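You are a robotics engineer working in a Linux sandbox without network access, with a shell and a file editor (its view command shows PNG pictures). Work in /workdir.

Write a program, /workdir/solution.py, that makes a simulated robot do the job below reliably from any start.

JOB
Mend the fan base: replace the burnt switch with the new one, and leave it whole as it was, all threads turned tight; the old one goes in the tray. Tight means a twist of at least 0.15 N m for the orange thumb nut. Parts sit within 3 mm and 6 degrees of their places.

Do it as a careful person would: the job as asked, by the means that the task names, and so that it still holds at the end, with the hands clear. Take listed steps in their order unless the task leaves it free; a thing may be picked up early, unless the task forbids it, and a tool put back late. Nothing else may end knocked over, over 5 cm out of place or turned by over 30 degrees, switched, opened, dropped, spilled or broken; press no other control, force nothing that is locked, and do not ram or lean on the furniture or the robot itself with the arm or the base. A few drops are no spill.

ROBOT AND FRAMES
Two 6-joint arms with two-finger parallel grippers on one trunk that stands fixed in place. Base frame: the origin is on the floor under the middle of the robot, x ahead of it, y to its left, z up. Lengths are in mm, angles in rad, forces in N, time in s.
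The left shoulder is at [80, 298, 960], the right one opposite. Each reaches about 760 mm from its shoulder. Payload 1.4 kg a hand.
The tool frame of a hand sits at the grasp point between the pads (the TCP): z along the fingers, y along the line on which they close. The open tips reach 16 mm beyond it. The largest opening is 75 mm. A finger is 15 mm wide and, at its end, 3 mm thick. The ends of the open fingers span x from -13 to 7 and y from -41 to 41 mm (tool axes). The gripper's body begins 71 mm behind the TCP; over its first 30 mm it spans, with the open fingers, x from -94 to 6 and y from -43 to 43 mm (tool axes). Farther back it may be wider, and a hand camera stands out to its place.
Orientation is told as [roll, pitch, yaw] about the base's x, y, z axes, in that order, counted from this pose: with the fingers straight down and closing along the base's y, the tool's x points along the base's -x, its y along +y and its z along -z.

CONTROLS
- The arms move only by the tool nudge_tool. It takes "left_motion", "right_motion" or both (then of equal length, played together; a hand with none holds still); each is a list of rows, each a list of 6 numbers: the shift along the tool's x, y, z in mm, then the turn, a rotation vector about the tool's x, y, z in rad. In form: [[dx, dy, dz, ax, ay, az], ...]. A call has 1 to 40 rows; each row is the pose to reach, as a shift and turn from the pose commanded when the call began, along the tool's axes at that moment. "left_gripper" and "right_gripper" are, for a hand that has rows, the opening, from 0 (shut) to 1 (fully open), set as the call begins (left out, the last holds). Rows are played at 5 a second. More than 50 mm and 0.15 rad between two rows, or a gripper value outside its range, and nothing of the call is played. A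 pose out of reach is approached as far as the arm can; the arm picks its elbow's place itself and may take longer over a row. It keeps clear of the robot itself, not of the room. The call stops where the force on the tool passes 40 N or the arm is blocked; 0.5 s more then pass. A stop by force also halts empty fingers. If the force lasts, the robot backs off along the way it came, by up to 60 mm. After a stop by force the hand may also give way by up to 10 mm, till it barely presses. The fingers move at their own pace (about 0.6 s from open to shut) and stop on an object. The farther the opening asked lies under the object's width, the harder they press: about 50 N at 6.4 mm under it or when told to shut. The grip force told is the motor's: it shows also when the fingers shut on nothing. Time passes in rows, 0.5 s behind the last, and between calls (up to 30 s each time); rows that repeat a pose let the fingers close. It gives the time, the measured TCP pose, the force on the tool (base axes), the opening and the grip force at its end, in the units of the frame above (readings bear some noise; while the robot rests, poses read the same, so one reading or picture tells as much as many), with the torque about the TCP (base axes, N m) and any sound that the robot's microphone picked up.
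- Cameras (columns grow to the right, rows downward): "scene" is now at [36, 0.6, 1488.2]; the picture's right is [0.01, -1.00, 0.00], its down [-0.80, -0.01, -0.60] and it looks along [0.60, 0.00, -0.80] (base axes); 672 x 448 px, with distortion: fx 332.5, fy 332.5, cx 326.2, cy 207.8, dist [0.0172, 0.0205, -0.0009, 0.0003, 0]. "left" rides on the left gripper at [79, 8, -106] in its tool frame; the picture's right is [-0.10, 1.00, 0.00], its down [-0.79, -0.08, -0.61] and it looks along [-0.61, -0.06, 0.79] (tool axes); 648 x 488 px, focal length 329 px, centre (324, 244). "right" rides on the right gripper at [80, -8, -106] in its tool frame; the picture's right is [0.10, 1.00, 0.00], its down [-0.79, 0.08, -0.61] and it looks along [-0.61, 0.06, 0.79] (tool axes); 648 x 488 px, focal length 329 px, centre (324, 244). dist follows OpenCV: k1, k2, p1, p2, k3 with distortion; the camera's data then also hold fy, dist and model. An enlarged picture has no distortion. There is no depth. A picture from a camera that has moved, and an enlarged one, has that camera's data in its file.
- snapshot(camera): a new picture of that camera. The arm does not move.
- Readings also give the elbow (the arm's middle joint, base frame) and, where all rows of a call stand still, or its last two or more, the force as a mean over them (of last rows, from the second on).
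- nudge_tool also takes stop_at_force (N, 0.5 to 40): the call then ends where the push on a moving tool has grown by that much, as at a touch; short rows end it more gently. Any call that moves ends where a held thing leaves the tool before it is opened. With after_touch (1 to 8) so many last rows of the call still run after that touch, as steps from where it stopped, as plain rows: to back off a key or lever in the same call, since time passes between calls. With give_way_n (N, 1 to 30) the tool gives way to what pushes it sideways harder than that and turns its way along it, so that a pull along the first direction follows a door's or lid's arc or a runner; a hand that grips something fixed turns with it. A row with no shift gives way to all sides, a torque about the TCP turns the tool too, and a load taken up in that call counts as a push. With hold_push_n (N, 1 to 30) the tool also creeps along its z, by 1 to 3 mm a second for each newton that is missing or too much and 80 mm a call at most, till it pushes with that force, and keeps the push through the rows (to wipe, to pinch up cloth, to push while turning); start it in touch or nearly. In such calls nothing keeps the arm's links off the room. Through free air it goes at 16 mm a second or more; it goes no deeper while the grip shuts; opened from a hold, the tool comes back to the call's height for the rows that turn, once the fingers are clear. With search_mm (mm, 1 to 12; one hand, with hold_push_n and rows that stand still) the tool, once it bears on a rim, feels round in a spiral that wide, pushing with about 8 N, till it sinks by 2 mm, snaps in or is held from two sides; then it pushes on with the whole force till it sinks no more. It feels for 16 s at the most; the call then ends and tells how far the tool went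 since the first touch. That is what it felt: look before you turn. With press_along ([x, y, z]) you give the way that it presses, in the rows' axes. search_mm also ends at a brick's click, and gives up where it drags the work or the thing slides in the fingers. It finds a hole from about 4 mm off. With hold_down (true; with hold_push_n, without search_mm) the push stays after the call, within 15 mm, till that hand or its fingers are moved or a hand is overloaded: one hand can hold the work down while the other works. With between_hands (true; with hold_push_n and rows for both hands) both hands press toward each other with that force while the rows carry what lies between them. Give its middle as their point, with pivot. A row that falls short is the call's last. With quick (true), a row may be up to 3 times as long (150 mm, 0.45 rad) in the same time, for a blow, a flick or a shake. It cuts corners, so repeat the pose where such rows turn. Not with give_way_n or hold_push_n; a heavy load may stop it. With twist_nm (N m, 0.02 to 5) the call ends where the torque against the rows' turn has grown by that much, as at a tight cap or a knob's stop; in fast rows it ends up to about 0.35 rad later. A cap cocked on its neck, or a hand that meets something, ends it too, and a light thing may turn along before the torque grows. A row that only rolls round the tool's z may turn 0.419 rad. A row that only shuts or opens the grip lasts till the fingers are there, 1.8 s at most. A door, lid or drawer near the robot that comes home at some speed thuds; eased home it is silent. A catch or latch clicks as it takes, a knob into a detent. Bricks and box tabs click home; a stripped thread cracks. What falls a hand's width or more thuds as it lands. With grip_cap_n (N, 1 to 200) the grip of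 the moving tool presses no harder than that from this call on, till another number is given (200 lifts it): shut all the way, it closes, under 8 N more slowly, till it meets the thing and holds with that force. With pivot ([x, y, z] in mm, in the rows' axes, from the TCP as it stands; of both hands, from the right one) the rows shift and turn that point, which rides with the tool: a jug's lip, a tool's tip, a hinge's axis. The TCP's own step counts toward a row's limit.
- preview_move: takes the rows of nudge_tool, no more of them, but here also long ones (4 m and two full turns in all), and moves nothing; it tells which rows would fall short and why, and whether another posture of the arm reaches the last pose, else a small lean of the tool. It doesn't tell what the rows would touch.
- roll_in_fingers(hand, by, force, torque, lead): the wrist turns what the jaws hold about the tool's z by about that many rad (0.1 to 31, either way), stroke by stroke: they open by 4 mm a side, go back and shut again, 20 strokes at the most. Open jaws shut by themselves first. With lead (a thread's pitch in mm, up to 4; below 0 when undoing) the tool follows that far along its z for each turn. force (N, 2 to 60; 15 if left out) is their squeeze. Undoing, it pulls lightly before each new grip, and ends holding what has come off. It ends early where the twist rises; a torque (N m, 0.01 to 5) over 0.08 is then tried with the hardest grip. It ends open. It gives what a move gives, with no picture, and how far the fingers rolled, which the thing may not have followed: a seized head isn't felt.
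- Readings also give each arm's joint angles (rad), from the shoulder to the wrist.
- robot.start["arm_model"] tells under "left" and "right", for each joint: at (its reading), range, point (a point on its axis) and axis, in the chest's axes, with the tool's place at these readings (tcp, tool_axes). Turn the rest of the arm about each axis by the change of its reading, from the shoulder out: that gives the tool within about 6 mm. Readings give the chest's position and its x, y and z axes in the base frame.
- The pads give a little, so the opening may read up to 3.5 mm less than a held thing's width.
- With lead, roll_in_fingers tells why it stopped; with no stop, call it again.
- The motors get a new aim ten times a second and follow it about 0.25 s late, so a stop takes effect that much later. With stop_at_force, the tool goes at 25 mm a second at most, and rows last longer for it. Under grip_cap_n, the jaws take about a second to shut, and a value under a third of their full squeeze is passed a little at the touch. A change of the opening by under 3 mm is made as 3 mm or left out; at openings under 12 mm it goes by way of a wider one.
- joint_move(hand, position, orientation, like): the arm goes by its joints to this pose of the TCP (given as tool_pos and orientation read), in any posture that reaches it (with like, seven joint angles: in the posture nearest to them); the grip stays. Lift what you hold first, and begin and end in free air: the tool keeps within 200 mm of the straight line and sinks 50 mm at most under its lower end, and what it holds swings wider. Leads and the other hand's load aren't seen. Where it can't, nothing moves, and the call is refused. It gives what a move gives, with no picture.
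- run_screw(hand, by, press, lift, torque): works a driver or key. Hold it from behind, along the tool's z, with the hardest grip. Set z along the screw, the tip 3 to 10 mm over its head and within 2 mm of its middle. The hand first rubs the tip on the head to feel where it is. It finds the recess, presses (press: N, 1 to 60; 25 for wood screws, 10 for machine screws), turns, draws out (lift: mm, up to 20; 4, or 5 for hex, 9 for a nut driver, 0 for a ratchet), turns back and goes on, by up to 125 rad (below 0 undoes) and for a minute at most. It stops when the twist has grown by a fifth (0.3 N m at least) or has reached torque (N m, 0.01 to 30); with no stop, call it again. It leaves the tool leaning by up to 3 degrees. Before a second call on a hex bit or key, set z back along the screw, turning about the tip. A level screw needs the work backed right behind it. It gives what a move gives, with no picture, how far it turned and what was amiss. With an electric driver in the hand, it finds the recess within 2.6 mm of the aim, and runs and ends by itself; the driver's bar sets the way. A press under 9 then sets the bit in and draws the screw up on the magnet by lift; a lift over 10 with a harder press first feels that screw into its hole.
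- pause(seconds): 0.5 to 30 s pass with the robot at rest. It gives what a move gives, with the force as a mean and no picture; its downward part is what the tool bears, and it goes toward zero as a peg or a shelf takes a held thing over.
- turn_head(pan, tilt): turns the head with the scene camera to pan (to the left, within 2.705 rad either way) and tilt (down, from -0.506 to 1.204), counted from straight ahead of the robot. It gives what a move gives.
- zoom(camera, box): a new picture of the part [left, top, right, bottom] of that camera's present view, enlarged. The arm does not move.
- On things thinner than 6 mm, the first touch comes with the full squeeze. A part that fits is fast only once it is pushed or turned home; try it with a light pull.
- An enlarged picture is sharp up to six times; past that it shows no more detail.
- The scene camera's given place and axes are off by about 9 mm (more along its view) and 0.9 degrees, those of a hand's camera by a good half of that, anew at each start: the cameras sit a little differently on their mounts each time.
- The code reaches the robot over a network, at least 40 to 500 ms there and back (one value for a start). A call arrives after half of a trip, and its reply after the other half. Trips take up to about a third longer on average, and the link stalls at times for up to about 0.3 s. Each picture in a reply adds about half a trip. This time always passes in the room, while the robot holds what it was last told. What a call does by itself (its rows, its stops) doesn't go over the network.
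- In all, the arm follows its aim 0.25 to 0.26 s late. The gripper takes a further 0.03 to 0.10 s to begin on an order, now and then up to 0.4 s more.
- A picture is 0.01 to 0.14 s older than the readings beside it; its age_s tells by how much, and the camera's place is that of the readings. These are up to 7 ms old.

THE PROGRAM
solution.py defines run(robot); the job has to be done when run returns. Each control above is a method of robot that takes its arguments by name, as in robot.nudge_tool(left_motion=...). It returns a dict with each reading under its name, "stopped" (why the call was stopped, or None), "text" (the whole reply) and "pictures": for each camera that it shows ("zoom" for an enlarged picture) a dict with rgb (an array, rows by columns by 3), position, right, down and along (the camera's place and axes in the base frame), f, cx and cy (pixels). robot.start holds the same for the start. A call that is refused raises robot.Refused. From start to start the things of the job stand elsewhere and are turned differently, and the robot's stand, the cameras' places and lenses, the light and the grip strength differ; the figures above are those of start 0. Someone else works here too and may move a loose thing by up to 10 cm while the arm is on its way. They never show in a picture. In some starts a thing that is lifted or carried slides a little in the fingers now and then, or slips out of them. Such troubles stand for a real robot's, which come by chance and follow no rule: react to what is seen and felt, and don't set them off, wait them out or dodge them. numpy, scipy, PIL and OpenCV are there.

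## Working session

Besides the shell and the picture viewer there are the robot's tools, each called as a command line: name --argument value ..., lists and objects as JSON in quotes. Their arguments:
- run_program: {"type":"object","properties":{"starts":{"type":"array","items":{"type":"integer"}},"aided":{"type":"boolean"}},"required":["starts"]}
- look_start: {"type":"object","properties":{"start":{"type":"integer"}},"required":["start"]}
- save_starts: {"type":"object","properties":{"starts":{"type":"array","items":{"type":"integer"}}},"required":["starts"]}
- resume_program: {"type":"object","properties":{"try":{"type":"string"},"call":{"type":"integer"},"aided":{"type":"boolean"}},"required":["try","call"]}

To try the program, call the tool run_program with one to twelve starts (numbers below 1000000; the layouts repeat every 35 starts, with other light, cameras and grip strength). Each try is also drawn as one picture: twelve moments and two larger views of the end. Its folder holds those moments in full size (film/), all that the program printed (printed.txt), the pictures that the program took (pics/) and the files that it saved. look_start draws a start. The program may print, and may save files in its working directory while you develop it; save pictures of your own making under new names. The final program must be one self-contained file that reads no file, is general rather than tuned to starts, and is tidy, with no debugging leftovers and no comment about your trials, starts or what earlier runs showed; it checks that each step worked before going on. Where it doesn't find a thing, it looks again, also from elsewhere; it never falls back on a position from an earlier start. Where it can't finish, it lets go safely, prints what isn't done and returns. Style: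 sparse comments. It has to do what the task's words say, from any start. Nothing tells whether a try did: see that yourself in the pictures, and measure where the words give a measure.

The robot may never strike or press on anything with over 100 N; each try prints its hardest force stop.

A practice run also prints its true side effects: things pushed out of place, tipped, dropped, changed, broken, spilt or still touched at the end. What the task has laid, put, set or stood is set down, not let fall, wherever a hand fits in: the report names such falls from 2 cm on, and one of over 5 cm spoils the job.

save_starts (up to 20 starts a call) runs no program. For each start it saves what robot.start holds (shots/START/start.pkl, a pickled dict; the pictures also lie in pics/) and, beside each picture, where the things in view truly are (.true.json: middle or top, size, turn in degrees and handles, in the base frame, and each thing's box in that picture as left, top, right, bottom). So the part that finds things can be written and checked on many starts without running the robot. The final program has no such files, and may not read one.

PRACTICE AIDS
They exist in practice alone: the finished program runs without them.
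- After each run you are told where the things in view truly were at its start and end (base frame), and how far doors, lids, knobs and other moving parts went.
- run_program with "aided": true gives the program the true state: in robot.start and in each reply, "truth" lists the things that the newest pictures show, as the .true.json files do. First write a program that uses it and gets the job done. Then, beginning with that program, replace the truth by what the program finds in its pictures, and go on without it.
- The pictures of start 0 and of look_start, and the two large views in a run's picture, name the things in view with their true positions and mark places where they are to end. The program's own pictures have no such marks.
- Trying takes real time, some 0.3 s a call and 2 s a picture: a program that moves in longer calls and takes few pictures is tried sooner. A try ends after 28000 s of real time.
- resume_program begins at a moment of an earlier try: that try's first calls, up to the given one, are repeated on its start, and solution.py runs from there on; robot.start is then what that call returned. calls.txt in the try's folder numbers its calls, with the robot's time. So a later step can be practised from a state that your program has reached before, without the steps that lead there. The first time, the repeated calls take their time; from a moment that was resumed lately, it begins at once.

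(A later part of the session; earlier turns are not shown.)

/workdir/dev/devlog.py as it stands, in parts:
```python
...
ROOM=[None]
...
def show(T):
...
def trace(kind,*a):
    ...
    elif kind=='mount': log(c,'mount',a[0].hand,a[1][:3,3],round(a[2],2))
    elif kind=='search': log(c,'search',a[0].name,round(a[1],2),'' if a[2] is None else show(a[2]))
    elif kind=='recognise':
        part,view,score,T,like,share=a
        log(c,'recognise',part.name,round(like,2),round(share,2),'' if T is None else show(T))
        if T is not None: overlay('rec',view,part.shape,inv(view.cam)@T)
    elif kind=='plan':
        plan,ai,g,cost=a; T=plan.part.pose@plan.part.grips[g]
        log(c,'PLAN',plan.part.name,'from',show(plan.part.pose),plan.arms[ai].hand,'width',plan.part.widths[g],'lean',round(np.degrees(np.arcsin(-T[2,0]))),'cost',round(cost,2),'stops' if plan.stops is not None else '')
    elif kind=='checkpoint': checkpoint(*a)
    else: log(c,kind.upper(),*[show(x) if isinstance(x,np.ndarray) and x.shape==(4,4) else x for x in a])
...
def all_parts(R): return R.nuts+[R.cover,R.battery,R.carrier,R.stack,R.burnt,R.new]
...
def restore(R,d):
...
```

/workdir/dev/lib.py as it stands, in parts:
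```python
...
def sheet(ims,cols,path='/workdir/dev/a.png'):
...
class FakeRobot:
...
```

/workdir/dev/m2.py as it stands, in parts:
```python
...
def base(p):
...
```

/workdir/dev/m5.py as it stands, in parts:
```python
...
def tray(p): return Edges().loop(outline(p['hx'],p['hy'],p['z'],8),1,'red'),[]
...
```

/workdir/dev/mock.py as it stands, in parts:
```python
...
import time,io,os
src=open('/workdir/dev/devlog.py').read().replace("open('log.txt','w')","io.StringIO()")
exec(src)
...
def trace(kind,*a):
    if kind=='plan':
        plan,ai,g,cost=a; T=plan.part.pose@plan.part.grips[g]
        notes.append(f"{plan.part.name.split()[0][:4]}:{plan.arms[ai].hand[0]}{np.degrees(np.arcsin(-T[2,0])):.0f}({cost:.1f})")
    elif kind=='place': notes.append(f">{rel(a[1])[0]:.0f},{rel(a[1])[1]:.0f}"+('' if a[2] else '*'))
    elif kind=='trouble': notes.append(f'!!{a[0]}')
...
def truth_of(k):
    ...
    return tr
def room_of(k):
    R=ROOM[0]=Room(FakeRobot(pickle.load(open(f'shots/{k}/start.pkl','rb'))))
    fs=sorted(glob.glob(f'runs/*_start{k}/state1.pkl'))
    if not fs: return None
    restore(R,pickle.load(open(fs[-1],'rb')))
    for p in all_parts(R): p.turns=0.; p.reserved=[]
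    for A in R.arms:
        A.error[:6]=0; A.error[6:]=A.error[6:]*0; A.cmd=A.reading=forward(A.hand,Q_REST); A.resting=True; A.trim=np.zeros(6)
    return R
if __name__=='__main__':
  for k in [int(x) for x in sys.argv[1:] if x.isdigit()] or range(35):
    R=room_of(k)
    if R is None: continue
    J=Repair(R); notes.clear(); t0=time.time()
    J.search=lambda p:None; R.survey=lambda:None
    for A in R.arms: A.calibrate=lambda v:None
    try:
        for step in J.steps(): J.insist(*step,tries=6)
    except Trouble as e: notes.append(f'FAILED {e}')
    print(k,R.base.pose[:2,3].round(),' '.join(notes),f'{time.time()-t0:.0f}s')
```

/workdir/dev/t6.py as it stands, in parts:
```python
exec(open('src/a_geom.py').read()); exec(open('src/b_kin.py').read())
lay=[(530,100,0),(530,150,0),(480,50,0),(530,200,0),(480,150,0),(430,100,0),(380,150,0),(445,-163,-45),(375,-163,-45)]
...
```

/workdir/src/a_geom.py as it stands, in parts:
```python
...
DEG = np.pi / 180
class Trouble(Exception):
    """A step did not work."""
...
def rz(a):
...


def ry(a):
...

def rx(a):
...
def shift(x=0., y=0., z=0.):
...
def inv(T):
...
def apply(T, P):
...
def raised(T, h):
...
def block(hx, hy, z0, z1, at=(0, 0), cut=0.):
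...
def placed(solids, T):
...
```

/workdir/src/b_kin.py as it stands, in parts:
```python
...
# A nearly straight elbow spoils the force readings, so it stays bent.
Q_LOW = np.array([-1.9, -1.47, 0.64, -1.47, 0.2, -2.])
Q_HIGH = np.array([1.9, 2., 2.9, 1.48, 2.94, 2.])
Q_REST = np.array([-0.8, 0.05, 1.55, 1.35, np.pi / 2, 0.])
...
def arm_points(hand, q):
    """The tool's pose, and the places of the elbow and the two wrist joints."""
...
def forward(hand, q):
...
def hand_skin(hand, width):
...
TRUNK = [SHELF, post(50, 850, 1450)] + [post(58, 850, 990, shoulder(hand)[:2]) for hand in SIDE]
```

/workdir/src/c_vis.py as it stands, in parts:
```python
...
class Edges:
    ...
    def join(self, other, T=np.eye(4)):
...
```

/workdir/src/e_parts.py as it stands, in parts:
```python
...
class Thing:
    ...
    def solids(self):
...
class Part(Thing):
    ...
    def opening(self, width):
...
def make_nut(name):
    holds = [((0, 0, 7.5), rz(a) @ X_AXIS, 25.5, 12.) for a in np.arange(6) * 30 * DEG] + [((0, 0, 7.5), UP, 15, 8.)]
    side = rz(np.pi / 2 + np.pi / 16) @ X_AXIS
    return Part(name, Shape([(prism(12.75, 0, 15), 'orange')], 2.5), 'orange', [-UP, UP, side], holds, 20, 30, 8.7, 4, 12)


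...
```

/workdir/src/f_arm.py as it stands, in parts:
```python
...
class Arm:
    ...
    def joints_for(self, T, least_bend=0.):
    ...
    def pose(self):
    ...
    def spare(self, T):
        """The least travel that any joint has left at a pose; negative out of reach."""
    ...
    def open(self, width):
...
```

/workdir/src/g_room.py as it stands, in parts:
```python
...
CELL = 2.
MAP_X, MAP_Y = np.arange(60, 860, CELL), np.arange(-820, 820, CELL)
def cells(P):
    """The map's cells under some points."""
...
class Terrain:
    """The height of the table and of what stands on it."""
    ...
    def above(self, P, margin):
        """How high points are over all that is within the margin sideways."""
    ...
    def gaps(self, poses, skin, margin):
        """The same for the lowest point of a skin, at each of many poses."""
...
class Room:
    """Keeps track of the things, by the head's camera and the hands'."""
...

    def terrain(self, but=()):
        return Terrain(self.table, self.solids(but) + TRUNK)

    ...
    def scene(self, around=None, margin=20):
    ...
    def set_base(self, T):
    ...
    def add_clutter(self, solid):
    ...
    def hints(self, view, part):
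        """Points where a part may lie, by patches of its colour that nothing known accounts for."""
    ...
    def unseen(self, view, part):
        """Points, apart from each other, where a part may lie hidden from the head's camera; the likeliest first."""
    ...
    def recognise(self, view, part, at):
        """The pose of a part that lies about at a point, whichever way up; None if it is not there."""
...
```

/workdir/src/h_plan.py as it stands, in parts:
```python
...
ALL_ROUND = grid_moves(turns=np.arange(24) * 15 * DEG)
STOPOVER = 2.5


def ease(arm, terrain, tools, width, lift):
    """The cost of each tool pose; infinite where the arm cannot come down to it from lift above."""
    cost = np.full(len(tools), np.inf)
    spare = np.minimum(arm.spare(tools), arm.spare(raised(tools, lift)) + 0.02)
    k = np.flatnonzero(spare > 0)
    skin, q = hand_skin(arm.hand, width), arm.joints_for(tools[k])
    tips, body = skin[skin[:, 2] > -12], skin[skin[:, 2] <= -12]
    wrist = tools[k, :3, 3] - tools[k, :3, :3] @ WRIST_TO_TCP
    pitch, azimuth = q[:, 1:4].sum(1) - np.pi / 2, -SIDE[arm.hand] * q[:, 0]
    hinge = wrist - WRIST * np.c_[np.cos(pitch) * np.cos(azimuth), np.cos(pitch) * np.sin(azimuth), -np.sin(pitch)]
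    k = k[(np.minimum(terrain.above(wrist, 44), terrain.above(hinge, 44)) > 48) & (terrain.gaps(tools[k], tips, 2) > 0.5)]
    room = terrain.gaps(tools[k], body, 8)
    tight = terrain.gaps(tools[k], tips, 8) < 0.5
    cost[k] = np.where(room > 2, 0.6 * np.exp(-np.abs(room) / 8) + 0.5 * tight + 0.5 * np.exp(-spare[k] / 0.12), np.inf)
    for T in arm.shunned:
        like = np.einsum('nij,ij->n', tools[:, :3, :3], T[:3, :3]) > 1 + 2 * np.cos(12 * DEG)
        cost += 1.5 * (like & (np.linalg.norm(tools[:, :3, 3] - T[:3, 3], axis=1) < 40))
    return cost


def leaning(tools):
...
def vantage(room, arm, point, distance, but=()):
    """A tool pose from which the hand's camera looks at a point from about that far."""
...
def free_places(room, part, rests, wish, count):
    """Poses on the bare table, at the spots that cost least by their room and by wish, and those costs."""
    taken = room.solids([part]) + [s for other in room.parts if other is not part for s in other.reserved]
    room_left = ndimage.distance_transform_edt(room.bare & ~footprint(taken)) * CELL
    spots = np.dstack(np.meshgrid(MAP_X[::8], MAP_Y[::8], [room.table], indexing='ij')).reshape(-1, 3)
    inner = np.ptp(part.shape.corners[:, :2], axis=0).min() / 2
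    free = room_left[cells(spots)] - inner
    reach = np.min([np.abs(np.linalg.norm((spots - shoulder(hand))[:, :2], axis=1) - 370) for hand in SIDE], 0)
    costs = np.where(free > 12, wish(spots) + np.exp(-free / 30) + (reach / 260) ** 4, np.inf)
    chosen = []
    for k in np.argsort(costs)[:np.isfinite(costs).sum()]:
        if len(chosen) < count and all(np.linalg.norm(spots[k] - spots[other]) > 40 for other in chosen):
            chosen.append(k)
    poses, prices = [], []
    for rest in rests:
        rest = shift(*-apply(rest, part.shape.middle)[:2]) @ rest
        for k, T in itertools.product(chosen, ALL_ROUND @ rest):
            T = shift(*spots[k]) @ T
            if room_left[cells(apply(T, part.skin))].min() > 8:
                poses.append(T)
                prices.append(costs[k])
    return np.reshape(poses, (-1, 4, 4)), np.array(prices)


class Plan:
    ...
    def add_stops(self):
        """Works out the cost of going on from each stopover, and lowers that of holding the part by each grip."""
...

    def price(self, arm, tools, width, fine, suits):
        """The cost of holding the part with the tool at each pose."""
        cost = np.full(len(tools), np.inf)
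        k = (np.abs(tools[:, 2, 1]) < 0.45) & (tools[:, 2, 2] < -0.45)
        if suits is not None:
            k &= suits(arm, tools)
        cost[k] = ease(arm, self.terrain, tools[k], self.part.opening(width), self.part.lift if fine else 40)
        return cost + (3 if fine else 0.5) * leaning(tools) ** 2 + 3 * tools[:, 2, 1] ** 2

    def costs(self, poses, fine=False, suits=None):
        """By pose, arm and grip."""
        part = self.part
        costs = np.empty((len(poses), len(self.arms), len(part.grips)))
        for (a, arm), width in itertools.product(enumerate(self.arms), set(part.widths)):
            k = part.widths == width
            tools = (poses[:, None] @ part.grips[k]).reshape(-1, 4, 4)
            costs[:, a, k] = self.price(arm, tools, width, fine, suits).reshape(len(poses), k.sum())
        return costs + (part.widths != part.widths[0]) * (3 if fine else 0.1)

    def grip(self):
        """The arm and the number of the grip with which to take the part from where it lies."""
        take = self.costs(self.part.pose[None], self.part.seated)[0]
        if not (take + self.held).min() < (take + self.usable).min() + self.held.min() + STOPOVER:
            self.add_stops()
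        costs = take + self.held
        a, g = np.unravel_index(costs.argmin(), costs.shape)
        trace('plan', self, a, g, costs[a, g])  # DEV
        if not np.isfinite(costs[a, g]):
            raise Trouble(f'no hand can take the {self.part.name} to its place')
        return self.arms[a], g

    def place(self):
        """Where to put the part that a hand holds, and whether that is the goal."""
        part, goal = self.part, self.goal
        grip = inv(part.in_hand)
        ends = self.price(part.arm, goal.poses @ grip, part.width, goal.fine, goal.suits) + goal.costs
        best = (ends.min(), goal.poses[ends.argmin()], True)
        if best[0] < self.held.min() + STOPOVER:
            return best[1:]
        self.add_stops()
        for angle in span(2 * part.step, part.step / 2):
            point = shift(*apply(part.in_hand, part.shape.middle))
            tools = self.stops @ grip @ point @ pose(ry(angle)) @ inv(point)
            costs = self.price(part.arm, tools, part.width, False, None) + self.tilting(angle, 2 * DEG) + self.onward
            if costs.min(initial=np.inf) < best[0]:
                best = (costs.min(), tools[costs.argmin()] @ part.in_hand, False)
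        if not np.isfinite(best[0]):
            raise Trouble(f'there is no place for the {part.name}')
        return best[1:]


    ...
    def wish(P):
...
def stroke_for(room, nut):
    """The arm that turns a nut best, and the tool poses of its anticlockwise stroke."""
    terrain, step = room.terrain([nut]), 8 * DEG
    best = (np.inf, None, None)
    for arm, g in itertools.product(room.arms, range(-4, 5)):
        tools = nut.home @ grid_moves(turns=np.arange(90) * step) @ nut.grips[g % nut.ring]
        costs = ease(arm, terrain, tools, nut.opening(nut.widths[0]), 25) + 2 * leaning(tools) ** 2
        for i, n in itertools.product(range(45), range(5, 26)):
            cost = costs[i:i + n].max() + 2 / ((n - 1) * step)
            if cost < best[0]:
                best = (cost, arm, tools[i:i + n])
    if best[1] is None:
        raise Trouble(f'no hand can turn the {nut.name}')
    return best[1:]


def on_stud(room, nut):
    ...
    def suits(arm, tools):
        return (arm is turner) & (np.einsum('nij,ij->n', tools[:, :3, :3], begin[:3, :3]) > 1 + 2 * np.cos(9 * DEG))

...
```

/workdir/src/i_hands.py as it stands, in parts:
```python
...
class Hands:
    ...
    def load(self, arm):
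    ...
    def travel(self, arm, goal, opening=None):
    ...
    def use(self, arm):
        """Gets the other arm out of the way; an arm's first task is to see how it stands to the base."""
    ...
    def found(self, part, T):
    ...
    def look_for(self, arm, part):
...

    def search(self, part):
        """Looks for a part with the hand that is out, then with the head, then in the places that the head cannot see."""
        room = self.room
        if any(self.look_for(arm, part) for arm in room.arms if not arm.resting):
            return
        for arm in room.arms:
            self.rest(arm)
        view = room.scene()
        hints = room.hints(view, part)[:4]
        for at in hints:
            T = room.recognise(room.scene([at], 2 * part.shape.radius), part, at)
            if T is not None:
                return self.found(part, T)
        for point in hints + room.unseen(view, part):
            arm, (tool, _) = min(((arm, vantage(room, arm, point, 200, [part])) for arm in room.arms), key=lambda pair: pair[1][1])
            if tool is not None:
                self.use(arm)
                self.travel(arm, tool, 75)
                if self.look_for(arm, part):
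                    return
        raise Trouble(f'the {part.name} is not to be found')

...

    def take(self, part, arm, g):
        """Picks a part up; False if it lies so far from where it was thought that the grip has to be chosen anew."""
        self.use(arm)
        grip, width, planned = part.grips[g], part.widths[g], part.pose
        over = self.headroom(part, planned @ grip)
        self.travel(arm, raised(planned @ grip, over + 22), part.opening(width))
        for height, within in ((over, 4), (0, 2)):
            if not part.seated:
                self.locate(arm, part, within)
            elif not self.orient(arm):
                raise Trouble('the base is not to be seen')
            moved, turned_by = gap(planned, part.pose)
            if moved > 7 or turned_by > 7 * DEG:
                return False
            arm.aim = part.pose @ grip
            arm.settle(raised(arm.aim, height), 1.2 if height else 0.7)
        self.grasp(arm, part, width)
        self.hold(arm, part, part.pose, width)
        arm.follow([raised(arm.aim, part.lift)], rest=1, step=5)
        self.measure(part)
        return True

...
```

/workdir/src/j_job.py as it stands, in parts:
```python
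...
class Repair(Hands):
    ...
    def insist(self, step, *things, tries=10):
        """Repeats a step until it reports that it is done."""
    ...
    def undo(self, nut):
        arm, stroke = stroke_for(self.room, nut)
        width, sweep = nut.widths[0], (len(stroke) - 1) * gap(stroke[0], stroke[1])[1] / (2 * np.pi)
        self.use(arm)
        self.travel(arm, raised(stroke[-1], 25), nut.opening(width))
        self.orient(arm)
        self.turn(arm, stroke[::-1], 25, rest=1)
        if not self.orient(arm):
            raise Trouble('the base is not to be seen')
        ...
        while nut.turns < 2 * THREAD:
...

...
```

View /workdir/dev/a.png

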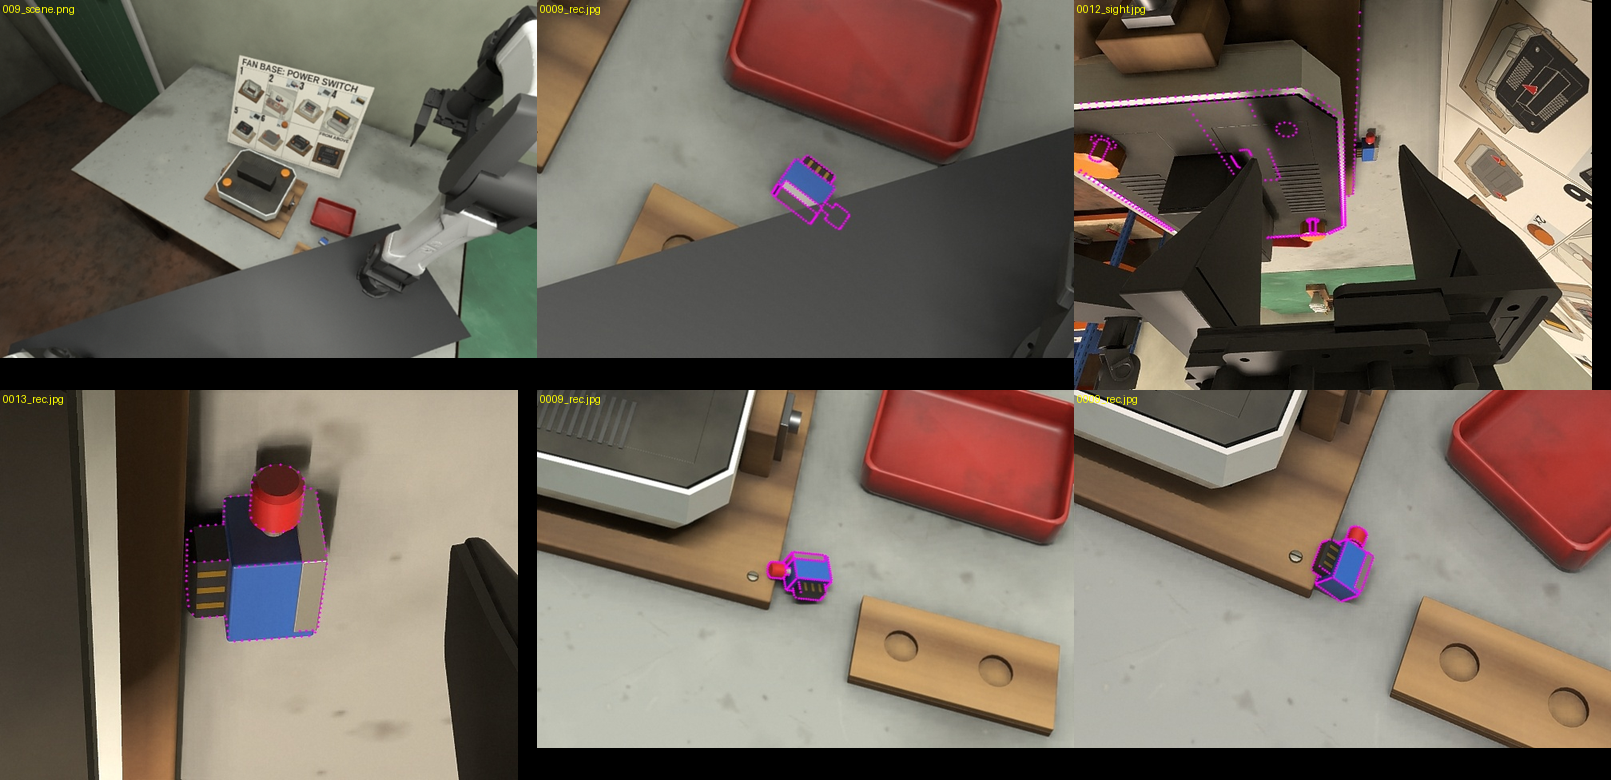

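```bash
cd /workdir; cat > dev/t8.py <<'E'
exec(open('/workdir/dev/mock.py').read().split("if __name__")[0])
for k in (5,7):
    R=room_of(k); p=R.new; print(k,p.middle,show(p.pose))
    for q in R.nuts+[R.cover,R.stack]: q.lost=True
    ter=R.terrain([p])
    for A in R.arms:
        tools=p.pose@p.grips
        for g in np.flatnonzero((np.abs(tools[:,2,1])<.45)&(tools[:,2,2]<-.6)):
            T=tools[g][None]; sp=A.spare(T)[0]; sp2=A.spare(raised(T,40))[0]
            if sp<-0.03 or g%2: continue
            skin=hand_skin(A.hand,p.opening(p.widths[g])); tips,body=skin[skin[:,2]>-12],skin[skin[:,2]<=-12]
            j=arm_points(A.hand,A.joints_for(T[0]))[1]
            print(A.hand,p.widths[g],'yaw',round(np.degrees(np.arctan2(-T[0][0,1],T[0][1,1])*1)),'lean',round(np.degrees(np.arcsin(-T[0][2,0]))),'spare',np.round([sp,sp2],2),'tips',ter.gaps(T,tips,2),'body',[round(float(ter.gaps(T,body,m)[0])) for m in (0,2,4,8)],'wrist',ter.above(j[1:],44).round())
E
python3 dev/t8.py
```

```text
5 [ 206.5  -269.28  749.21] [ -43.8 -250.3    8.2] tilt 90.0 yaw -101.4
left 34.0 yaw -56 lean 50 spare [0.51 0.51] tips [-90.54] body [-97, -97, -97, -97] wrist [99. 49.]
left 34.0 yaw -56 lean 40 spare [0.53 0.53] tips [1.98] body [-82, -82, -82, -82] wrist [124.  65.]
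left 34.0 yaw -56 lean 30 spare [0.32 0.27] tips [2.42] body [-74, -79, -79, -79] wrist [142.  77.]
right 34.0 yaw 124 lean 10 spare [0.05 0.13] tips [-75.55] body [-66, -66, -66, -66] wrist [157.  83.]
right 34.0 yaw 124 lean 0 spare [0.01 0.08] tips [-84.29] body [-72, -72, -72, -72] wrist [152.  78.]
right 34.0 yaw 124 lean -10 spare [0.01 0.08] tips [-88.9] body [-79, -79, -79, -79] wrist [141.  67.]
right 34.0 yaw 124 lean -20 spare [0.06 0.1 ] tips [-96.29] body [-87, -87, -87, -87] wrist [125.  52.]
right 34.0 yaw 124 lean -30 spare [0.14 0.15] tips [-100.56] body [-95, -95, -95, -95] wrist [103.  32.]
right 34.0 yaw 124 lean -40 spare [0.25 0.24] tips [-104.83] body [-111, -111, -111, -111] wrist [74.  7.]
right 34.0 yaw 124 lean -50 spare [0.38 0.34] tips [-110.07] body [-131, -131, -131, -131] wrist [ 39. -20.]
right 34.0 yaw -56 lean 40 spare [0.05 0.11] tips [1.98] body [-82, -82, -82, -82] wrist [138.  65.]
right 34.0 yaw -56 lean 30 spare [0.01 0.08] tips [2.42] body [-74, -79, -79, -79] wrist [151.  77.]
right 34.0 yaw -56 lean 20 spare [0.01 0.09] tips [3.03] body [-65, -70, -76, -76] wrist [156.  83.]
right 34.0 yaw -56 lean 10 spare [0.05 0.13] tips [3.8] body [-56, -62, -68, -74] wrist [157. 164.]
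right 34.0 yaw -56 lean 0 spare [0.13 0.19] tips [0.76] body [-48, -48, -54, -66] wrist [233. 159.]
right 34.0 yaw -56 lean -10 spare [0.23 0.27] tips [-7.85] body [7, -36, -42, -54] wrist [222. 149.]
right 34.0 yaw -56 lean -20 spare [0.35 0.37] tips [-12.82] body [-6, -6, -6, -6] wrist [204. 133.]
right 34.0 yaw -56 lean -30 spare [0.48 0.49] tips [-18.01] body [-14, -14, -14, -14] wrist [180. 113.]
right 34.0 yaw -56 lean -40 spare [0.62 0.6 ] tips [-23.24] body [-30, -30, -30, -30] wrist [177.  88.]
right 34.0 yaw -56 lean -50 spare [0.6  0.49] tips [-29.02] body [-50, -50, -50, -50] wrist [141.  61.]
right 23.3 yaw 34 lean 10 spare [0.08 0.15] tips [0.87] body [-141, -147, -147, -147] wrist [237. 164.]
right 23.3 yaw 34 lean 0 spare [0.24 0.3 ] tips [-3.24] body [10, 9, 9, -116] wrist [233. 159.]
right 23.3 yaw 34 lean -10 spare [0.41 0.44] tips [-11.11] body [7, 2, 2, 2] wrist [183. 149.]
right 23.3 yaw 34 lean -20 spare [0.57 0.59] tips [-15.24] body [-6, -6, -13, -20] wrist [151.  95.]
right 23.3 yaw 34 lean -30 spare [0.68 0.54] tips [-19.51] body [-34, -34, -41, -44] wrist [125.  61.]
right 23.3 yaw 34 lean -40 spare [0.5  0.39] tips [-23.79] body [-56, -60, -62, -64] wrist [93. 36.]
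right 23.3 yaw 34 lean -50 spare [0.33 0.24] tips [-29.02] body [-78, -78, -81, -85] wrist [71.  9.]
7 [583.36 122.57 756.83] [113.8 -44.2   8.2] tilt 90.0 yaw 90.8
left 34.0 yaw 2 lean 50 spare [1.04 1.04] tips [0.02] body [-54, -54, -58, -58] wrist [142.  92.]
left 34.0 yaw 2 lean 40 spare [0.86 0.84] tips [1.98] body [-44, -44, -49, -54] wrist [167.  85.]
left 34.0 yaw 2 lean 30 spare [0.58 0.54] tips [2.42] body [-29, -34, -39, -45] wrist [162.  97.]
left 34.0 yaw 2 lean 20 spare [0.15 0.06] tips [3.03] body [-7, -13, -19, -30] wrist [173. 112.]
left 23.3 yaw -88 lean 50 spare [0.23 0.19] tips [-67.98] body [-58, -58, -58, -58] wrist [150.  78.]
left 23.3 yaw -88 lean 40 spare [0.12 0.05] tips [-65.76] body [-54, -54, -54, -54] wrist [167.  94.]
left 23.3 yaw 92 lean -20 spare [0.07 0.01] tips [-67.3] body [-58, -58, -58, -58] wrist [155.  81.]
left 23.3 yaw 92 lean -30 spare [0.15 0.12] tips [-71.57] body [-66, -66, -66, -66] wrist [134.  61.]
left 23.3 yaw 92 lean -40 spare [0.18 0.18] tips [-75.85] body [-74, -74, -74, -82] wrist [110.  36.]
left 23.3 yaw 92 lean -50 spare [0.17 0.2 ] tips [-81.08] body [-92, -92, -92, -102] wrist [82. 77.]
```

```bash
cd /workdir; cat > dev/t8.py <<'E'
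exec(open('/workdir/dev/mock.py').read().split("if __name__")[0])
ims=[]
for k in (5,11,0):
    R=room_of(k); p=R.new
    print([apply(inv(R.base.pose),c.solids[0].corners[::2])[:,:2].round().tolist() for c in R.clutter[:1]])
    H=R.terrain().heights-R.table
    im=cv2.applyColorMap(np.clip(np.sqrt(np.clip(H,0,None))*16,0,255).astype(np.uint8),cv2.COLORMAP_JET)[...,::-1].copy(); im[R.bare&(H<1)]=(200,200,200)
    ims.append(im[::-1,::-1])
sheet(ims,2)
E
python3 dev/t8.py
```

```text
[[[-119.0, -186.0], [-119.0, -194.0], [-91.0, -222.0], [-85.0, -222.0], [-85.0, -189.0], [-91.0, -186.0]]]
[[[-132.0, -186.0], [-134.0, -189.0], [-133.0, -230.0], [-89.0, -275.0], [-83.0, -275.0], [-84.0, -189.0], [-87.0, -186.0]]]
[[[-91.0, -185.0], [-121.0, -185.0], [-131.0, -187.0], [-135.0, -191.0], [-136.0, -284.0], [-130.0, -294.0], [-86.0, -295.0], [-82.0, -291.0], [-83.0, -191.0]]]
```

View /workdir/dev/a.png

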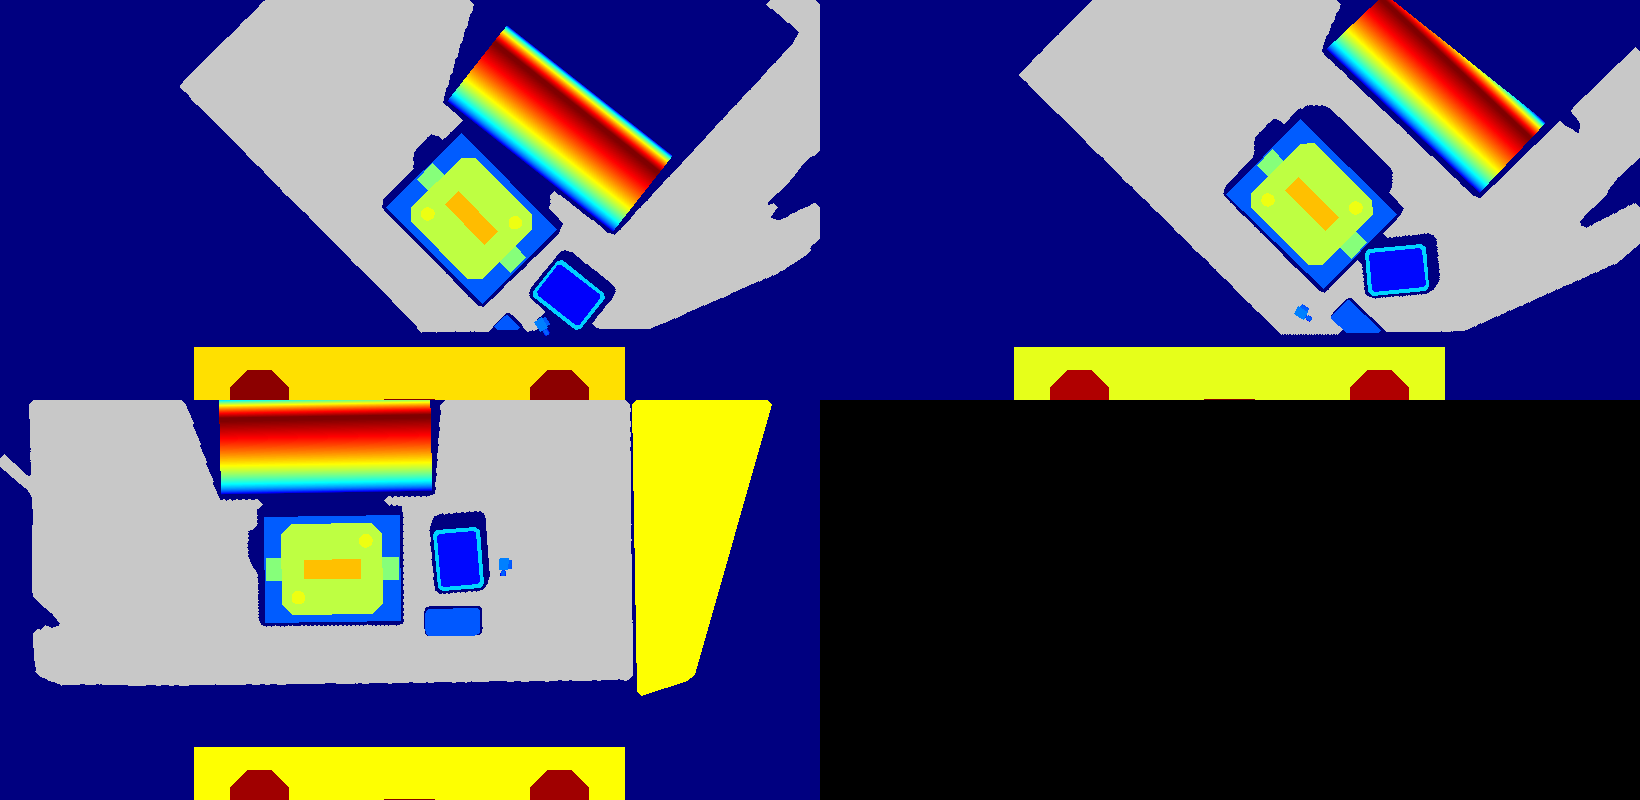

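```bash
cd /workdir; python3 - <<'E'
def sub(path,a,b,n=1):
    s=open('/workdir/'+path).read(); assert s.count(a)>=1,(path,a); open('/workdir/'+path,'w').write(s.replace(a,b) if n==0 else s.replace(a,b,n))
s=open('src/h_plan.py').read()
i=s.index("    k = k[(np.minimum(terrain.above(wrist"); j=s.index("    for T in arm.shunned:")
s=s[:i]+'''    k = k[(np.minimum(terrain.above(wrist, 44), terrain.above(hinge, 44)) > 48) & (terrain.gaps(tools[k], tips, 2) > 0.5)]
    k = k[terrain.gaps(tools[k], body, 2) > 2]
    cost[k] = np.exp(-spare[k] / 0.09) + 0.5 * (terrain.gaps(tools[k], tips, 6) < 0.5)
    for margin, weight in ((6, 1.), (14, 0.5)):
        cost[k] += weight * np.exp(-np.maximum(terrain.gaps(tools[k], body, margin), -4) / 7)
'''+s[j:]
i=s.index("    def grip(self):"); j=s.index("    def place(self):")
s=s[:i]+'''    def grip(self):
        """The arm, the grip, its width and the opening with which to take the part from where it lies."""
        part = self.part
        take = self.costs(part.pose[None], part.seated)[0]
        if not (take + self.held).min() < (take + self.usable).min() + self.held.min() + STOPOVER:
            self.add_stops()
        best = (np.inf, None)
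        for penalty, change, narrower in GRIP_CHANGES[:None if part.small and not part.seated else 1]:
            if penalty + self.held.min() < best[0]:
                costs = self.costs(part.pose[None], part.seated, None, change, narrower)[0] + self.held + penalty
                a, g = np.unravel_index(costs.argmin(), costs.shape)
                if costs[a, g] < best[0]:
                    best = (costs[a, g], self.arms[a], part.grips[g] @ change, part.widths[g], part.opening(part.widths[g]) - narrower)
        if best[1] is None:
            raise Trouble(f'no hand can take the {part.name} to its place')
        trace('plan', self, *best)  # DEV
        return best[1:]

'''+s[j:]
s=s.replace('''STOPOVER = 2.5
''','''STOPOVER = 2.5
# For tight spots: the cost of a grip that is off the middle, shallower, rolled, or begun with less opening.
GRIP_CHANGES = [(abs(x) / 3 + 0.4 * z + abs(roll) / 0.1 + narrower / 6, shift(x, 0, 12 - z) @ pose(rx(roll)) @ shift(z=-12), narrower)
                for x, z, roll, narrower in itertools.product((0, 3, -3, 6, -6), (0, 2.5), (0, 0.14, -0.14), (0, 6))]
''')
s=s.replace('''    def price(self, arm, tools, width, fine, suits):''','''    def price(self, arm, tools, opening, fine, suits):''')
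s=s.replace("tools[k], self.part.opening(width), self.part.lift","tools[k], opening, self.part.lift")
s=s.replace("def costs(self, poses, fine=False, suits=None):","def costs(self, poses, fine=False, suits=None, change=np.eye(4), narrower=0):")
s=s.replace("tools = (poses[:, None] @ part.grips[k]).reshape(-1, 4, 4)","tools = (poses[:, None] @ (part.grips[k] @ change)).reshape(-1, 4, 4)")
s=s.replace("self.price(arm, tools, width, fine, suits).reshape","self.price(arm, tools, part.opening(width) - narrower, fine, suits).reshape")
s=s.replace("goal.poses @ grip, part.width,","goal.poses @ grip, part.opening(part.width),").replace("self.price(part.arm, tools, part.width, False","self.price(part.arm, tools, part.opening(part.width), False")
s=s.replace('''    costs = np.where(free > 12, wish(spots) + np.exp(-free / 30) + (reach / 260) ** 4, np.inf)
''','''    brink = ndimage.distance_transform_edt(room.top)[cells(spots)] * CELL - inner
    costs = np.where(free > 12, wish(spots) + np.exp(-free / 30) + 2.5 * np.exp(-brink / 35) + (reach / 260) ** 4, np.inf)
''')
s=s.replace("itertools.product(room.arms, range(-4, 5))","itertools.product(room.arms, range(-8, 7))")
s=s.replace("nut.opening(nut.widths[0]), 25) + 2 * leaning(tools) ** 2","nut.opening(nut.widths[0]), 18) / 2 + 2 * leaning(tools) ** 2")
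s=s.replace("1 + 2 * np.cos(9 * DEG))","1 + 2 * np.cos(4.5 * DEG))")
open('src/h_plan.py','w').write(s)
sub('src/b_kin.py','-1.47, 0.64,','-1.47, 0.58,')
sub('src/e_parts.py',"for a in np.arange(6) * 30 * DEG]","for a in (0, 60 * DEG, 120 * DEG)]")
sub('src/e_parts.py',"8.7, 4, 12)","8.7, 4, 12, 5 * DEG)")
sub('src/j_job.py',"raised(stroke[-1], 25)","raised(stroke[-1], 18)")
sub('src/j_job.py',"stroke[::-1], 25,","stroke[::-1], 18,")
sub('src/i_hands.py',"def take(self, part, arm, g):","def take(self, part, arm, grip, width, opening):")
sub('src/i_hands.py',"        grip, width, planned = part.grips[g], part.widths[g], part.pose\n","        planned = part.pose\n")
sub('src/i_hands.py',"over + 22), part.opening(width))","over + 22), opening)")
sub('src/g_room.py',"        return Terrain(self.table, self.solids(but) + TRUNK)","        return Terrain(self.table, self.solids(but) + self.trunk())")
sub('src/g_room.py',"    def terrain(self","""    def trunk(self):
        \"\"\"The robot's fixed parts, which the room's frame misses by as much as it misses the arms.\"\"\"
        errors = [arm.error[6:] for arm in self.arms if arm.fixed_at is not None]
        return placed(TRUNK, shift(*np.mean(errors or [np.zeros(3)], 0)))

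    def terrain(self""")
s=open('src/i_hands.py').read()
i=s.index("        hints = room.hints(view, part)[:4]"); j=s.index("        raise Trouble(f'the {part.name} is not to be found')")
s=s[:i]+'''        hints = room.hints(view, part)[:4]
        for at in hints:
            T = room.recognise(room.scene([at], 2 * part.shape.radius), part, at)
            if T is not None:
                self.found(part, T)
                self.look_at(part.middle, part)
                return
        if any(self.look_at(point, part) for point in hints + room.unseen(view, part)):
            return
'''+s[j:]
s=s.replace('''    def search(self, part):''','''    def look_at(self, point, part):
        """Looks for a part round a point, with the hand that gets the better view."""
        arm, (tool, _) = min(((arm, vantage(self.room, arm, point, 190, [part])) for arm in self.room.arms), key=lambda pair: pair[1][1])
        if tool is None:
            return False
        self.use(arm)
        self.travel(arm, tool, 75)
        return self.look_for(arm, part)

    def search(self, part):''')
open('src/i_hands.py','w').write(s)
sub('dev/devlog.py',"plan,ai,g,cost=a; T=plan.part.pose@plan.part.grips[g]","plan,cost,arm,G,w,op=a; T=plan.part.pose@G")
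sub('dev/devlog.py',"plan.arms[ai].hand,'width',plan.part.widths[g],","arm.hand,'width',w,op,'roll',round(np.degrees(T[2,1])),")
sub('dev/mock.py',"plan,ai,g,cost=a; T=plan.part.pose@plan.part.grips[g]","plan,cost,arm,G,w,op=a; T=plan.part.pose@G; var='' if np.abs(plan.part.grips-G).max((1,2)).min()<1e-6 and op==plan.part.opening(w) else 'V'")
sub('dev/mock.py',"{plan.arms[ai].hand[0]}","{arm.hand[0]}{var}")
s=open('dev/mock.py').read()
i=s.index("def room_of"); j=s.index("if __name__")
s=s[:i]+'''def room_of(k):
    R=ROOM[0]=Room(FakeRobot(pickle.load(open(f'shots/{k}/start.pkl','rb'))))
    tr=truth_of(k); c=tr['black base cover']; F=pose(rz((c['yaw']+90)*DEG),c['centre'][:2]+[740])
    like=k if k<12 else 5 if c['yaw']<-100 else 0
    restore(R,pickle.load(open(f'runs/016_start{like}/state1.pkl','rb')))
    E=F@inv(R.base.pose); new=E@R.new.pose
    P=np.dstack(np.meshgrid(MAP_X,MAP_Y,[740.],indexing='ij')).reshape(len(MAP_X),-1,3)
    if k<12:
        back=cells(apply(inv(E),P)); R.bare,R.top=R.bare[back],R.top[back]
        for t in [R.tray,R.leaflet]+R.clutter: t.pose=E@t.pose
    else:
        Q=apply(inv(F),P); R.top=(Q[...,0]>-232)&(Q[...,0]<440)&(Q[...,1]>-590)&(Q[...,1]<610)&(P[...,0]>195)
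        R.clutter=[]; R.add_clutter(block(26,55,0,11.5,(-109,-240)).at(F)); R.add_clutter(block(300,100,0,100,(50,-695)).at(F))
        R.tray.pose=pose(rz(tr['tray']['yaw']*DEG),tr['tray']['centre'][:2]+[740])
        lf=tr.get('leaflet'); R.leaflet.pose=pose(rz((lf['yaw']+90)*DEG),lf['centre'][:2]+[740]) if lf else F@shift(240)
        sw=tr['new switch']; new=pose(rz(sw['yaw']*DEG)@rx(np.pi/2*(1 if k%2 else -1))); new[:3,3]=sw['centre']-new[:3,:3]@R.new.shape.middle
        R.bare=R.top&~(np.abs(Q[...,0]-100)<50)*(np.abs(Q[...,1])<110)|R.top&(np.abs(Q[...,1])>110)
    R.set_base(F)
    if k in(3,6): new[:3,3]=tr['new switch']['centre']-new[:3,:3]@R.new.shape.middle
    if k==6: new=shift(*tr['new switch']['centre'])@pose(rz(109*DEG)@ry(-.3)@rx(np.pi/2*np.sign(new[2,1])))@shift(*-R.new.shape.middle)
    if k in(5,7): new[:3,3]=(tr['new switch']['centre'] if k==5 else [597,115,748.2])-new[:3,:3]@R.new.shape.middle
    R.new.pose=new
    for p in all_parts(R): p.turns=0.; p.reserved=[]
    for A in R.arms:
        A.error[:]=0; A.cmd=A.reading=forward(A.hand,Q_REST); A.resting=True; A.trim=np.zeros(6)
    return R
'''+s[j:]
s=s.replace("J.insist(*step,tries=6)","J.insist(*step,tries=5)").replace("' '.join(notes)","' '.join(dict.fromkeys(notes))")
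open('dev/mock.py','w').write(s)
E
(python3 dev/mock.py $(seq 0 2 34) > /tmp/m0.txt 2>&1 &  python3 dev/mock.py $(seq 1 2 33) > /tmp/m1.txt 2>&1; wait); sort -n /tmp/m0.txt /tmp/m1.txt | sed -E 's/batt:[^ ]+ >-?0,-?0 cove:[^ ]+ >-?0,-?0//; s/burn:([^ ]+) >[^ *]+ /B\1 /; s/ >/>/g; s/(nea|far|cove|batt|new)://g'
```

```text
0 [530. 150.] l25/176>-22,182 l30/64>-150,-10 l-10(1.9)>-6,342 l-0(2.2)>-134,246 Bl35(2.0) r10(8.9)>-15,-391* r50(5.6)>-155,-142* l10(0.3)>0,-4 l-0(0.1)>0,0 l-10(0.2) 10s
1 [480. 150.] l25/176>-4,182 l15/72>92,198 l-0(1.8)>12,342 l-0(1.9)>-116,246 Bl25(0.7) r45(6.8)>-153,-158* l10(0.2)>0,-4 l0(0.1)>0,0 l0(0.1) 9s
2 [480. 150.] l25/176>-148,86 l15/72>108,198 l-0(1.7)>12,310 l-0(1.9)>-116,214 Bl30(1.4) l50(5.8)>-145,-159* l0(0.4)>0,-4 l0(0.1)>0,0 l-0(0.1) 8s
3 [480. 200.] l25/168>-20,180 l10/168>60,212 l-0(1.9)>28,356 l-0(1.6)>-100,228 Bl20(0.6) r37(9.4)>-14,-359* l50(5.4)>-145,-145* l5(0.2)>0,-4 l-0(0.0)>0,0 l0(0.1) 12s
4 [380. 150.] l25/176>0,422 l-0/104>80,-186 l-0(1.8)>-16,278 l-10(2.4)>128,422 Br25(0.8) r-10(8.9)>-39,-343* r-35(5.3)>-21,-254* l10(0.2)>0,-4 l-10(0.2)>0,0 l0(0.0) 11s
5 [ 410. -127.] r-0/80>-153,88 r-10/96>197,-285 r50(4.7)>-63,292 r-0(2.2)>322,-319 Br5(0.2) rV-15(14.0)>223,-346* r50(5.2)>226,-353* r10(0.2)>0,-4 r-0(0.0)>0,0 r50(2.8) 10s
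6 [530. 150.] l25/176>-118,182 l30/64>-22,182 l-10(1.9)>-6,342 l-0(2.3)>-134,262 Bl35(1.8) r-7(9.5)>-47,-375* r50(5.5)>-155,-142* l10(0.3)>0,-4 l0(0.1)>0,0 l-10(0.2) 11s
7 [480. 150.] l25/176>-20,182 l15/72>108,214 l-0(1.8)>28,342 l-0(1.6)>-100,230 Bl25(0.8) !!no hand can take the new switch to its place FAILED no hand can take the new switch to its place 17s
8 [530. 150.] l25/176>-118,198 l30/64>-38,-186 l-10(1.8)>-6,310 l-0(2.5)>-86,470 Bl40(3.0) l50(5.3)>-139,259* l10(0.2)>0,-4 l-0(0.2)>0,0 l-10(0.2) 10s
9 [480. 200.] l25/168>-20,180 l10/168>-20,-204 l-10(1.9)>60,308 l-0(1.7)>-100,228 Bl40(2.5) l-15(9.3)>-110,361* l50(4.9)>-121,368* l10(0.2)>0,-4 l-0(0.0)>0,0 l-10(0.3) 12s
10 [530. 100.] l25/176>-118,200 l35/56>-6,184 l-10(1.9)>-6,344 l-10(2.7)>-134,280 Bl40(2.4) r0(9.1)>-71,-384* r50(5.7)>-155,-156* l15(0.5)>0,-4 l-10(0.3)>0,0 l-10(0.3) 12s
11 [ 445. -163.] r-0/80>-147,100 r-10/104>181,-137 r40(4.9)>-113,270 r-0(2.2)>260,-330 Br10(0.2) r-5(9.0)>-156,6* r50(5.3)>153,-285* r10(0.1)>-0,-4 r-0(0.0)>0,0 r40(2.2) 10s
12 [480. 200.] l25/168>92,180 l10/168>-148,68 l-0(1.7)>28,324 l-0(1.5)>-100,212 Bl25(0.8) r-35(5.6)>-36,-166* l10(0.3)>0,-4 l-0(0.0)>0,0 l-0(0.1) 8s
13 [530. 150.] l25/176>-150,54 l30/64>-150,-26 l-10(1.7)>26,262 l-0(2.0)>-118,198 Bl35(1.7) r50(5.5)>-139,-158* l10(0.3)>0,-4 l0(0.1)>0,0 l-10(0.2) 8s
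14 [530. 150.] l25/176>-118,198 l30/64>-38,-186 l-10(1.8)>10,294 l-0(2.4)>-86,454 Bl40(3.2) l50(5.4)>-129,265* l5(0.3)>0,-4 l-0(0.1)>0,0 l-10(0.2) 11s
15 [380. 100.] l25/176>-48,184 l-0/192>80,168 l-0(1.6)>32,328 l-0(1.4)>176,200 Br15(0.3) rV0(12.5)>115,-337* r50(4.8)>118,-344* r15(0.3)>0,-4 l-0(0.0)>0,0 l-0(0.0) 12s
16 [ 375. -163.] r-5/88>-143,82 r-15/112>163,-156 r30(3.0)>-86,274 r-0(2.2)>287,-235 Br10(0.2) r-25(9.7)>227,-326* r50(5.3)>202,-278* r10(0.2)>-0,-4 r-0(0.0)>0,0 r30(1.1) 10s
17 [430. 100.] l25/176>110,168 l10/160>-146,-72 l-0(1.5)>30,312 l-0(1.7)>-114,232 Br25(0.8) r-35(5.3)>-13,-379* r25(0.8)>0,-4 l0(0.0)>0,0 l-0(0.1) 9s
18 [480.  50.] l25/176>-132,170 l30/64>76,170 l10(1.9)>-20,266 l10(2.2)>-68,442 Br25(0.8) r20(9.0)>-14,-241* r50(5.3)>-128,-145* l10(0.3)>0,-4 l10(0.2)>0,0 l10(0.5) 12s
19 [ 410. -127.] r-0/80>-153,88 r-10/96>186,-70 r-0(3.1)>299,-409 r-0(2.0)>276,-206 Br10(0.2) l25(9.0)>-85,232* l50(5.3)>-137,132* r5(0.2)>0,-4 r-0(0.0)>0,0 r0(0.0) 10s
20 [480.  50.] l25/176>-132,138 l30/64>108,170 l10(2.0)>44,298 l10(2.1)>-132,234 Br25(0.8) r5(8.7)>-35,-382* r50(5.4)>-128,-145* l10(0.3)>0,-4 l10(0.2)>0,0 l10(0.5) 11s
21 [530. 250.] l25/160>-118,178 l20/80>-150,-62 l-10(1.8)>10,274 l-0(2.5)>-102,418 Bl40(3.2) r15(8.6)>-45,-363* r-35(5.2)>-17,-209* l15(0.3)>0,-4 l-0(0.2)>0,0 l-10(0.4) 13s
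22 [430. 100.] l25/176>-114,184 l10/160>110,168 l-0(1.6)>-18,296 l-0(2.3)>126,376 Br25(0.8) rV50(9.0)>-12,-438* r25(0.8)>0,-4 l0(0.2)>0,0 l0(0.1) 9s
23 [ 445. -163.] r-0/80>-147,100 r-10/104>136,-228 r50(4.8)>-68,270 r-0(1.9)>238,-307 Br10(0.2) rV-35(7.1)>130,-309* r10(0.2)>-0,-4 r0(0.0)>0,0 r50(2.8) 8s
24 [380. 150.] l25/176>-64,182 l-0/104>128,166 l-0(1.6)>48,278 l-0(2.1)>-32,454 Bl15(0.4) l50(6.9)>-53,-166* l15(0.3)>0,-4 l-0(0.0)>0,0 l-0(0.0) 8s
25 [530. 200.] l25/168>-118,196 l25/72>74,180 l-10(1.9)>-6,292 l-0(2.5)>-102,452 Bl30(1.2) l-5(9.3)>-127,-137* r50(5.2)>-152,-66* l5(0.2)>0,-4 l-0(0.1)>0,0 l-10(0.2) 11s
26 [ 410. -127.] r-0/80>-153,111 r-10/96>50,-183 r50(4.7)>-52,281 r-0(2.4)>288,-375 Br5(0.2) r5(8.9)>123,-189* r50(5.5)>-154,27* r5(0.2)>0,-4 r0(0.0)>0,0 r50(2.9) 9s
27 [480. 250.] l25/160>-148,66 l10/168>-20,-190 l-0(1.5)>28,258 l-0(1.8)>-116,210 Bl35(1.7) l50(5.1)>-99,-372* l15(0.4)>0,-4 l-0(0.0)>0,0 l0(0.1) 8s
28 [480. 200.] l25/168>92,180 l10/168>-148,68 l-0(1.7)>28,324 l-0(1.5)>-100,212 Bl25(0.8) r20(8.8)>1,-354* r50(5.3)>-57,-271* l-0(0.4)>0,-4 l-0(0.0)>0,0 l-0(0.1) 11s
29 [430. 100.] l25/176>110,168 l10/160>-34,-184 l-0(1.5)>30,312 l-0(1.7)>-114,232 Br25(0.8) rV45(8.6)>-12,-265* r25(0.8)>0,-4 l0(0.0)>0,0 l-0(0.1) 8s
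30 [430. 100.] l25/176>110,168 l10/160>-34,-184 l-0(1.5)>30,312 l-0(1.7)>-114,232 Br25(0.8) r20(9.0)>-12,-259* r-35(5.4)>-17,-258* r25(0.8)>0,-4 l0(0.0)>0,0 l-0(0.1) 11s
31 [530. 150.] l25/176>-150,70 l30/64>58,166 l-10(1.9)>26,310 l-0(1.9)>-118,198 Bl35(2.0) r50(5.2)>-153,-63* l5(0.3)>0,-4 l-0(0.1)>0,0 l-10(0.3) 8s
32 [530. 200.] l25/168>-118,196 l25/72>74,180 l-10(1.9)>-6,308 l-10(2.7)>-102,468 Bl25(0.8) r50(5.3)>-131,-135* l10(0.2)>0,-4 l-10(0.2)>0,0 l-10(0.2) 8s
33 [430. 150.] l25/176>-82,182 l5/192>78,166 l-0(1.6)>30,294 l-0(2.0)>-130,262 Bl15(0.5) r-35(5.8)>-125,-157* l-0(0.4)>0,-4 l-0(0.0)>0,0 l-0(0.0) 8s
34 [530. 200.] l25/168>-118,196 l25/72>74,180 l-10(1.9)>-6,324 l-0(2.8)>-150,276 Bl35(1.6) l-35(5.3)>-150,-38* l10(0.2)>0,-4 l0(0.1)>0,0 l-10(0.3) 8s
```

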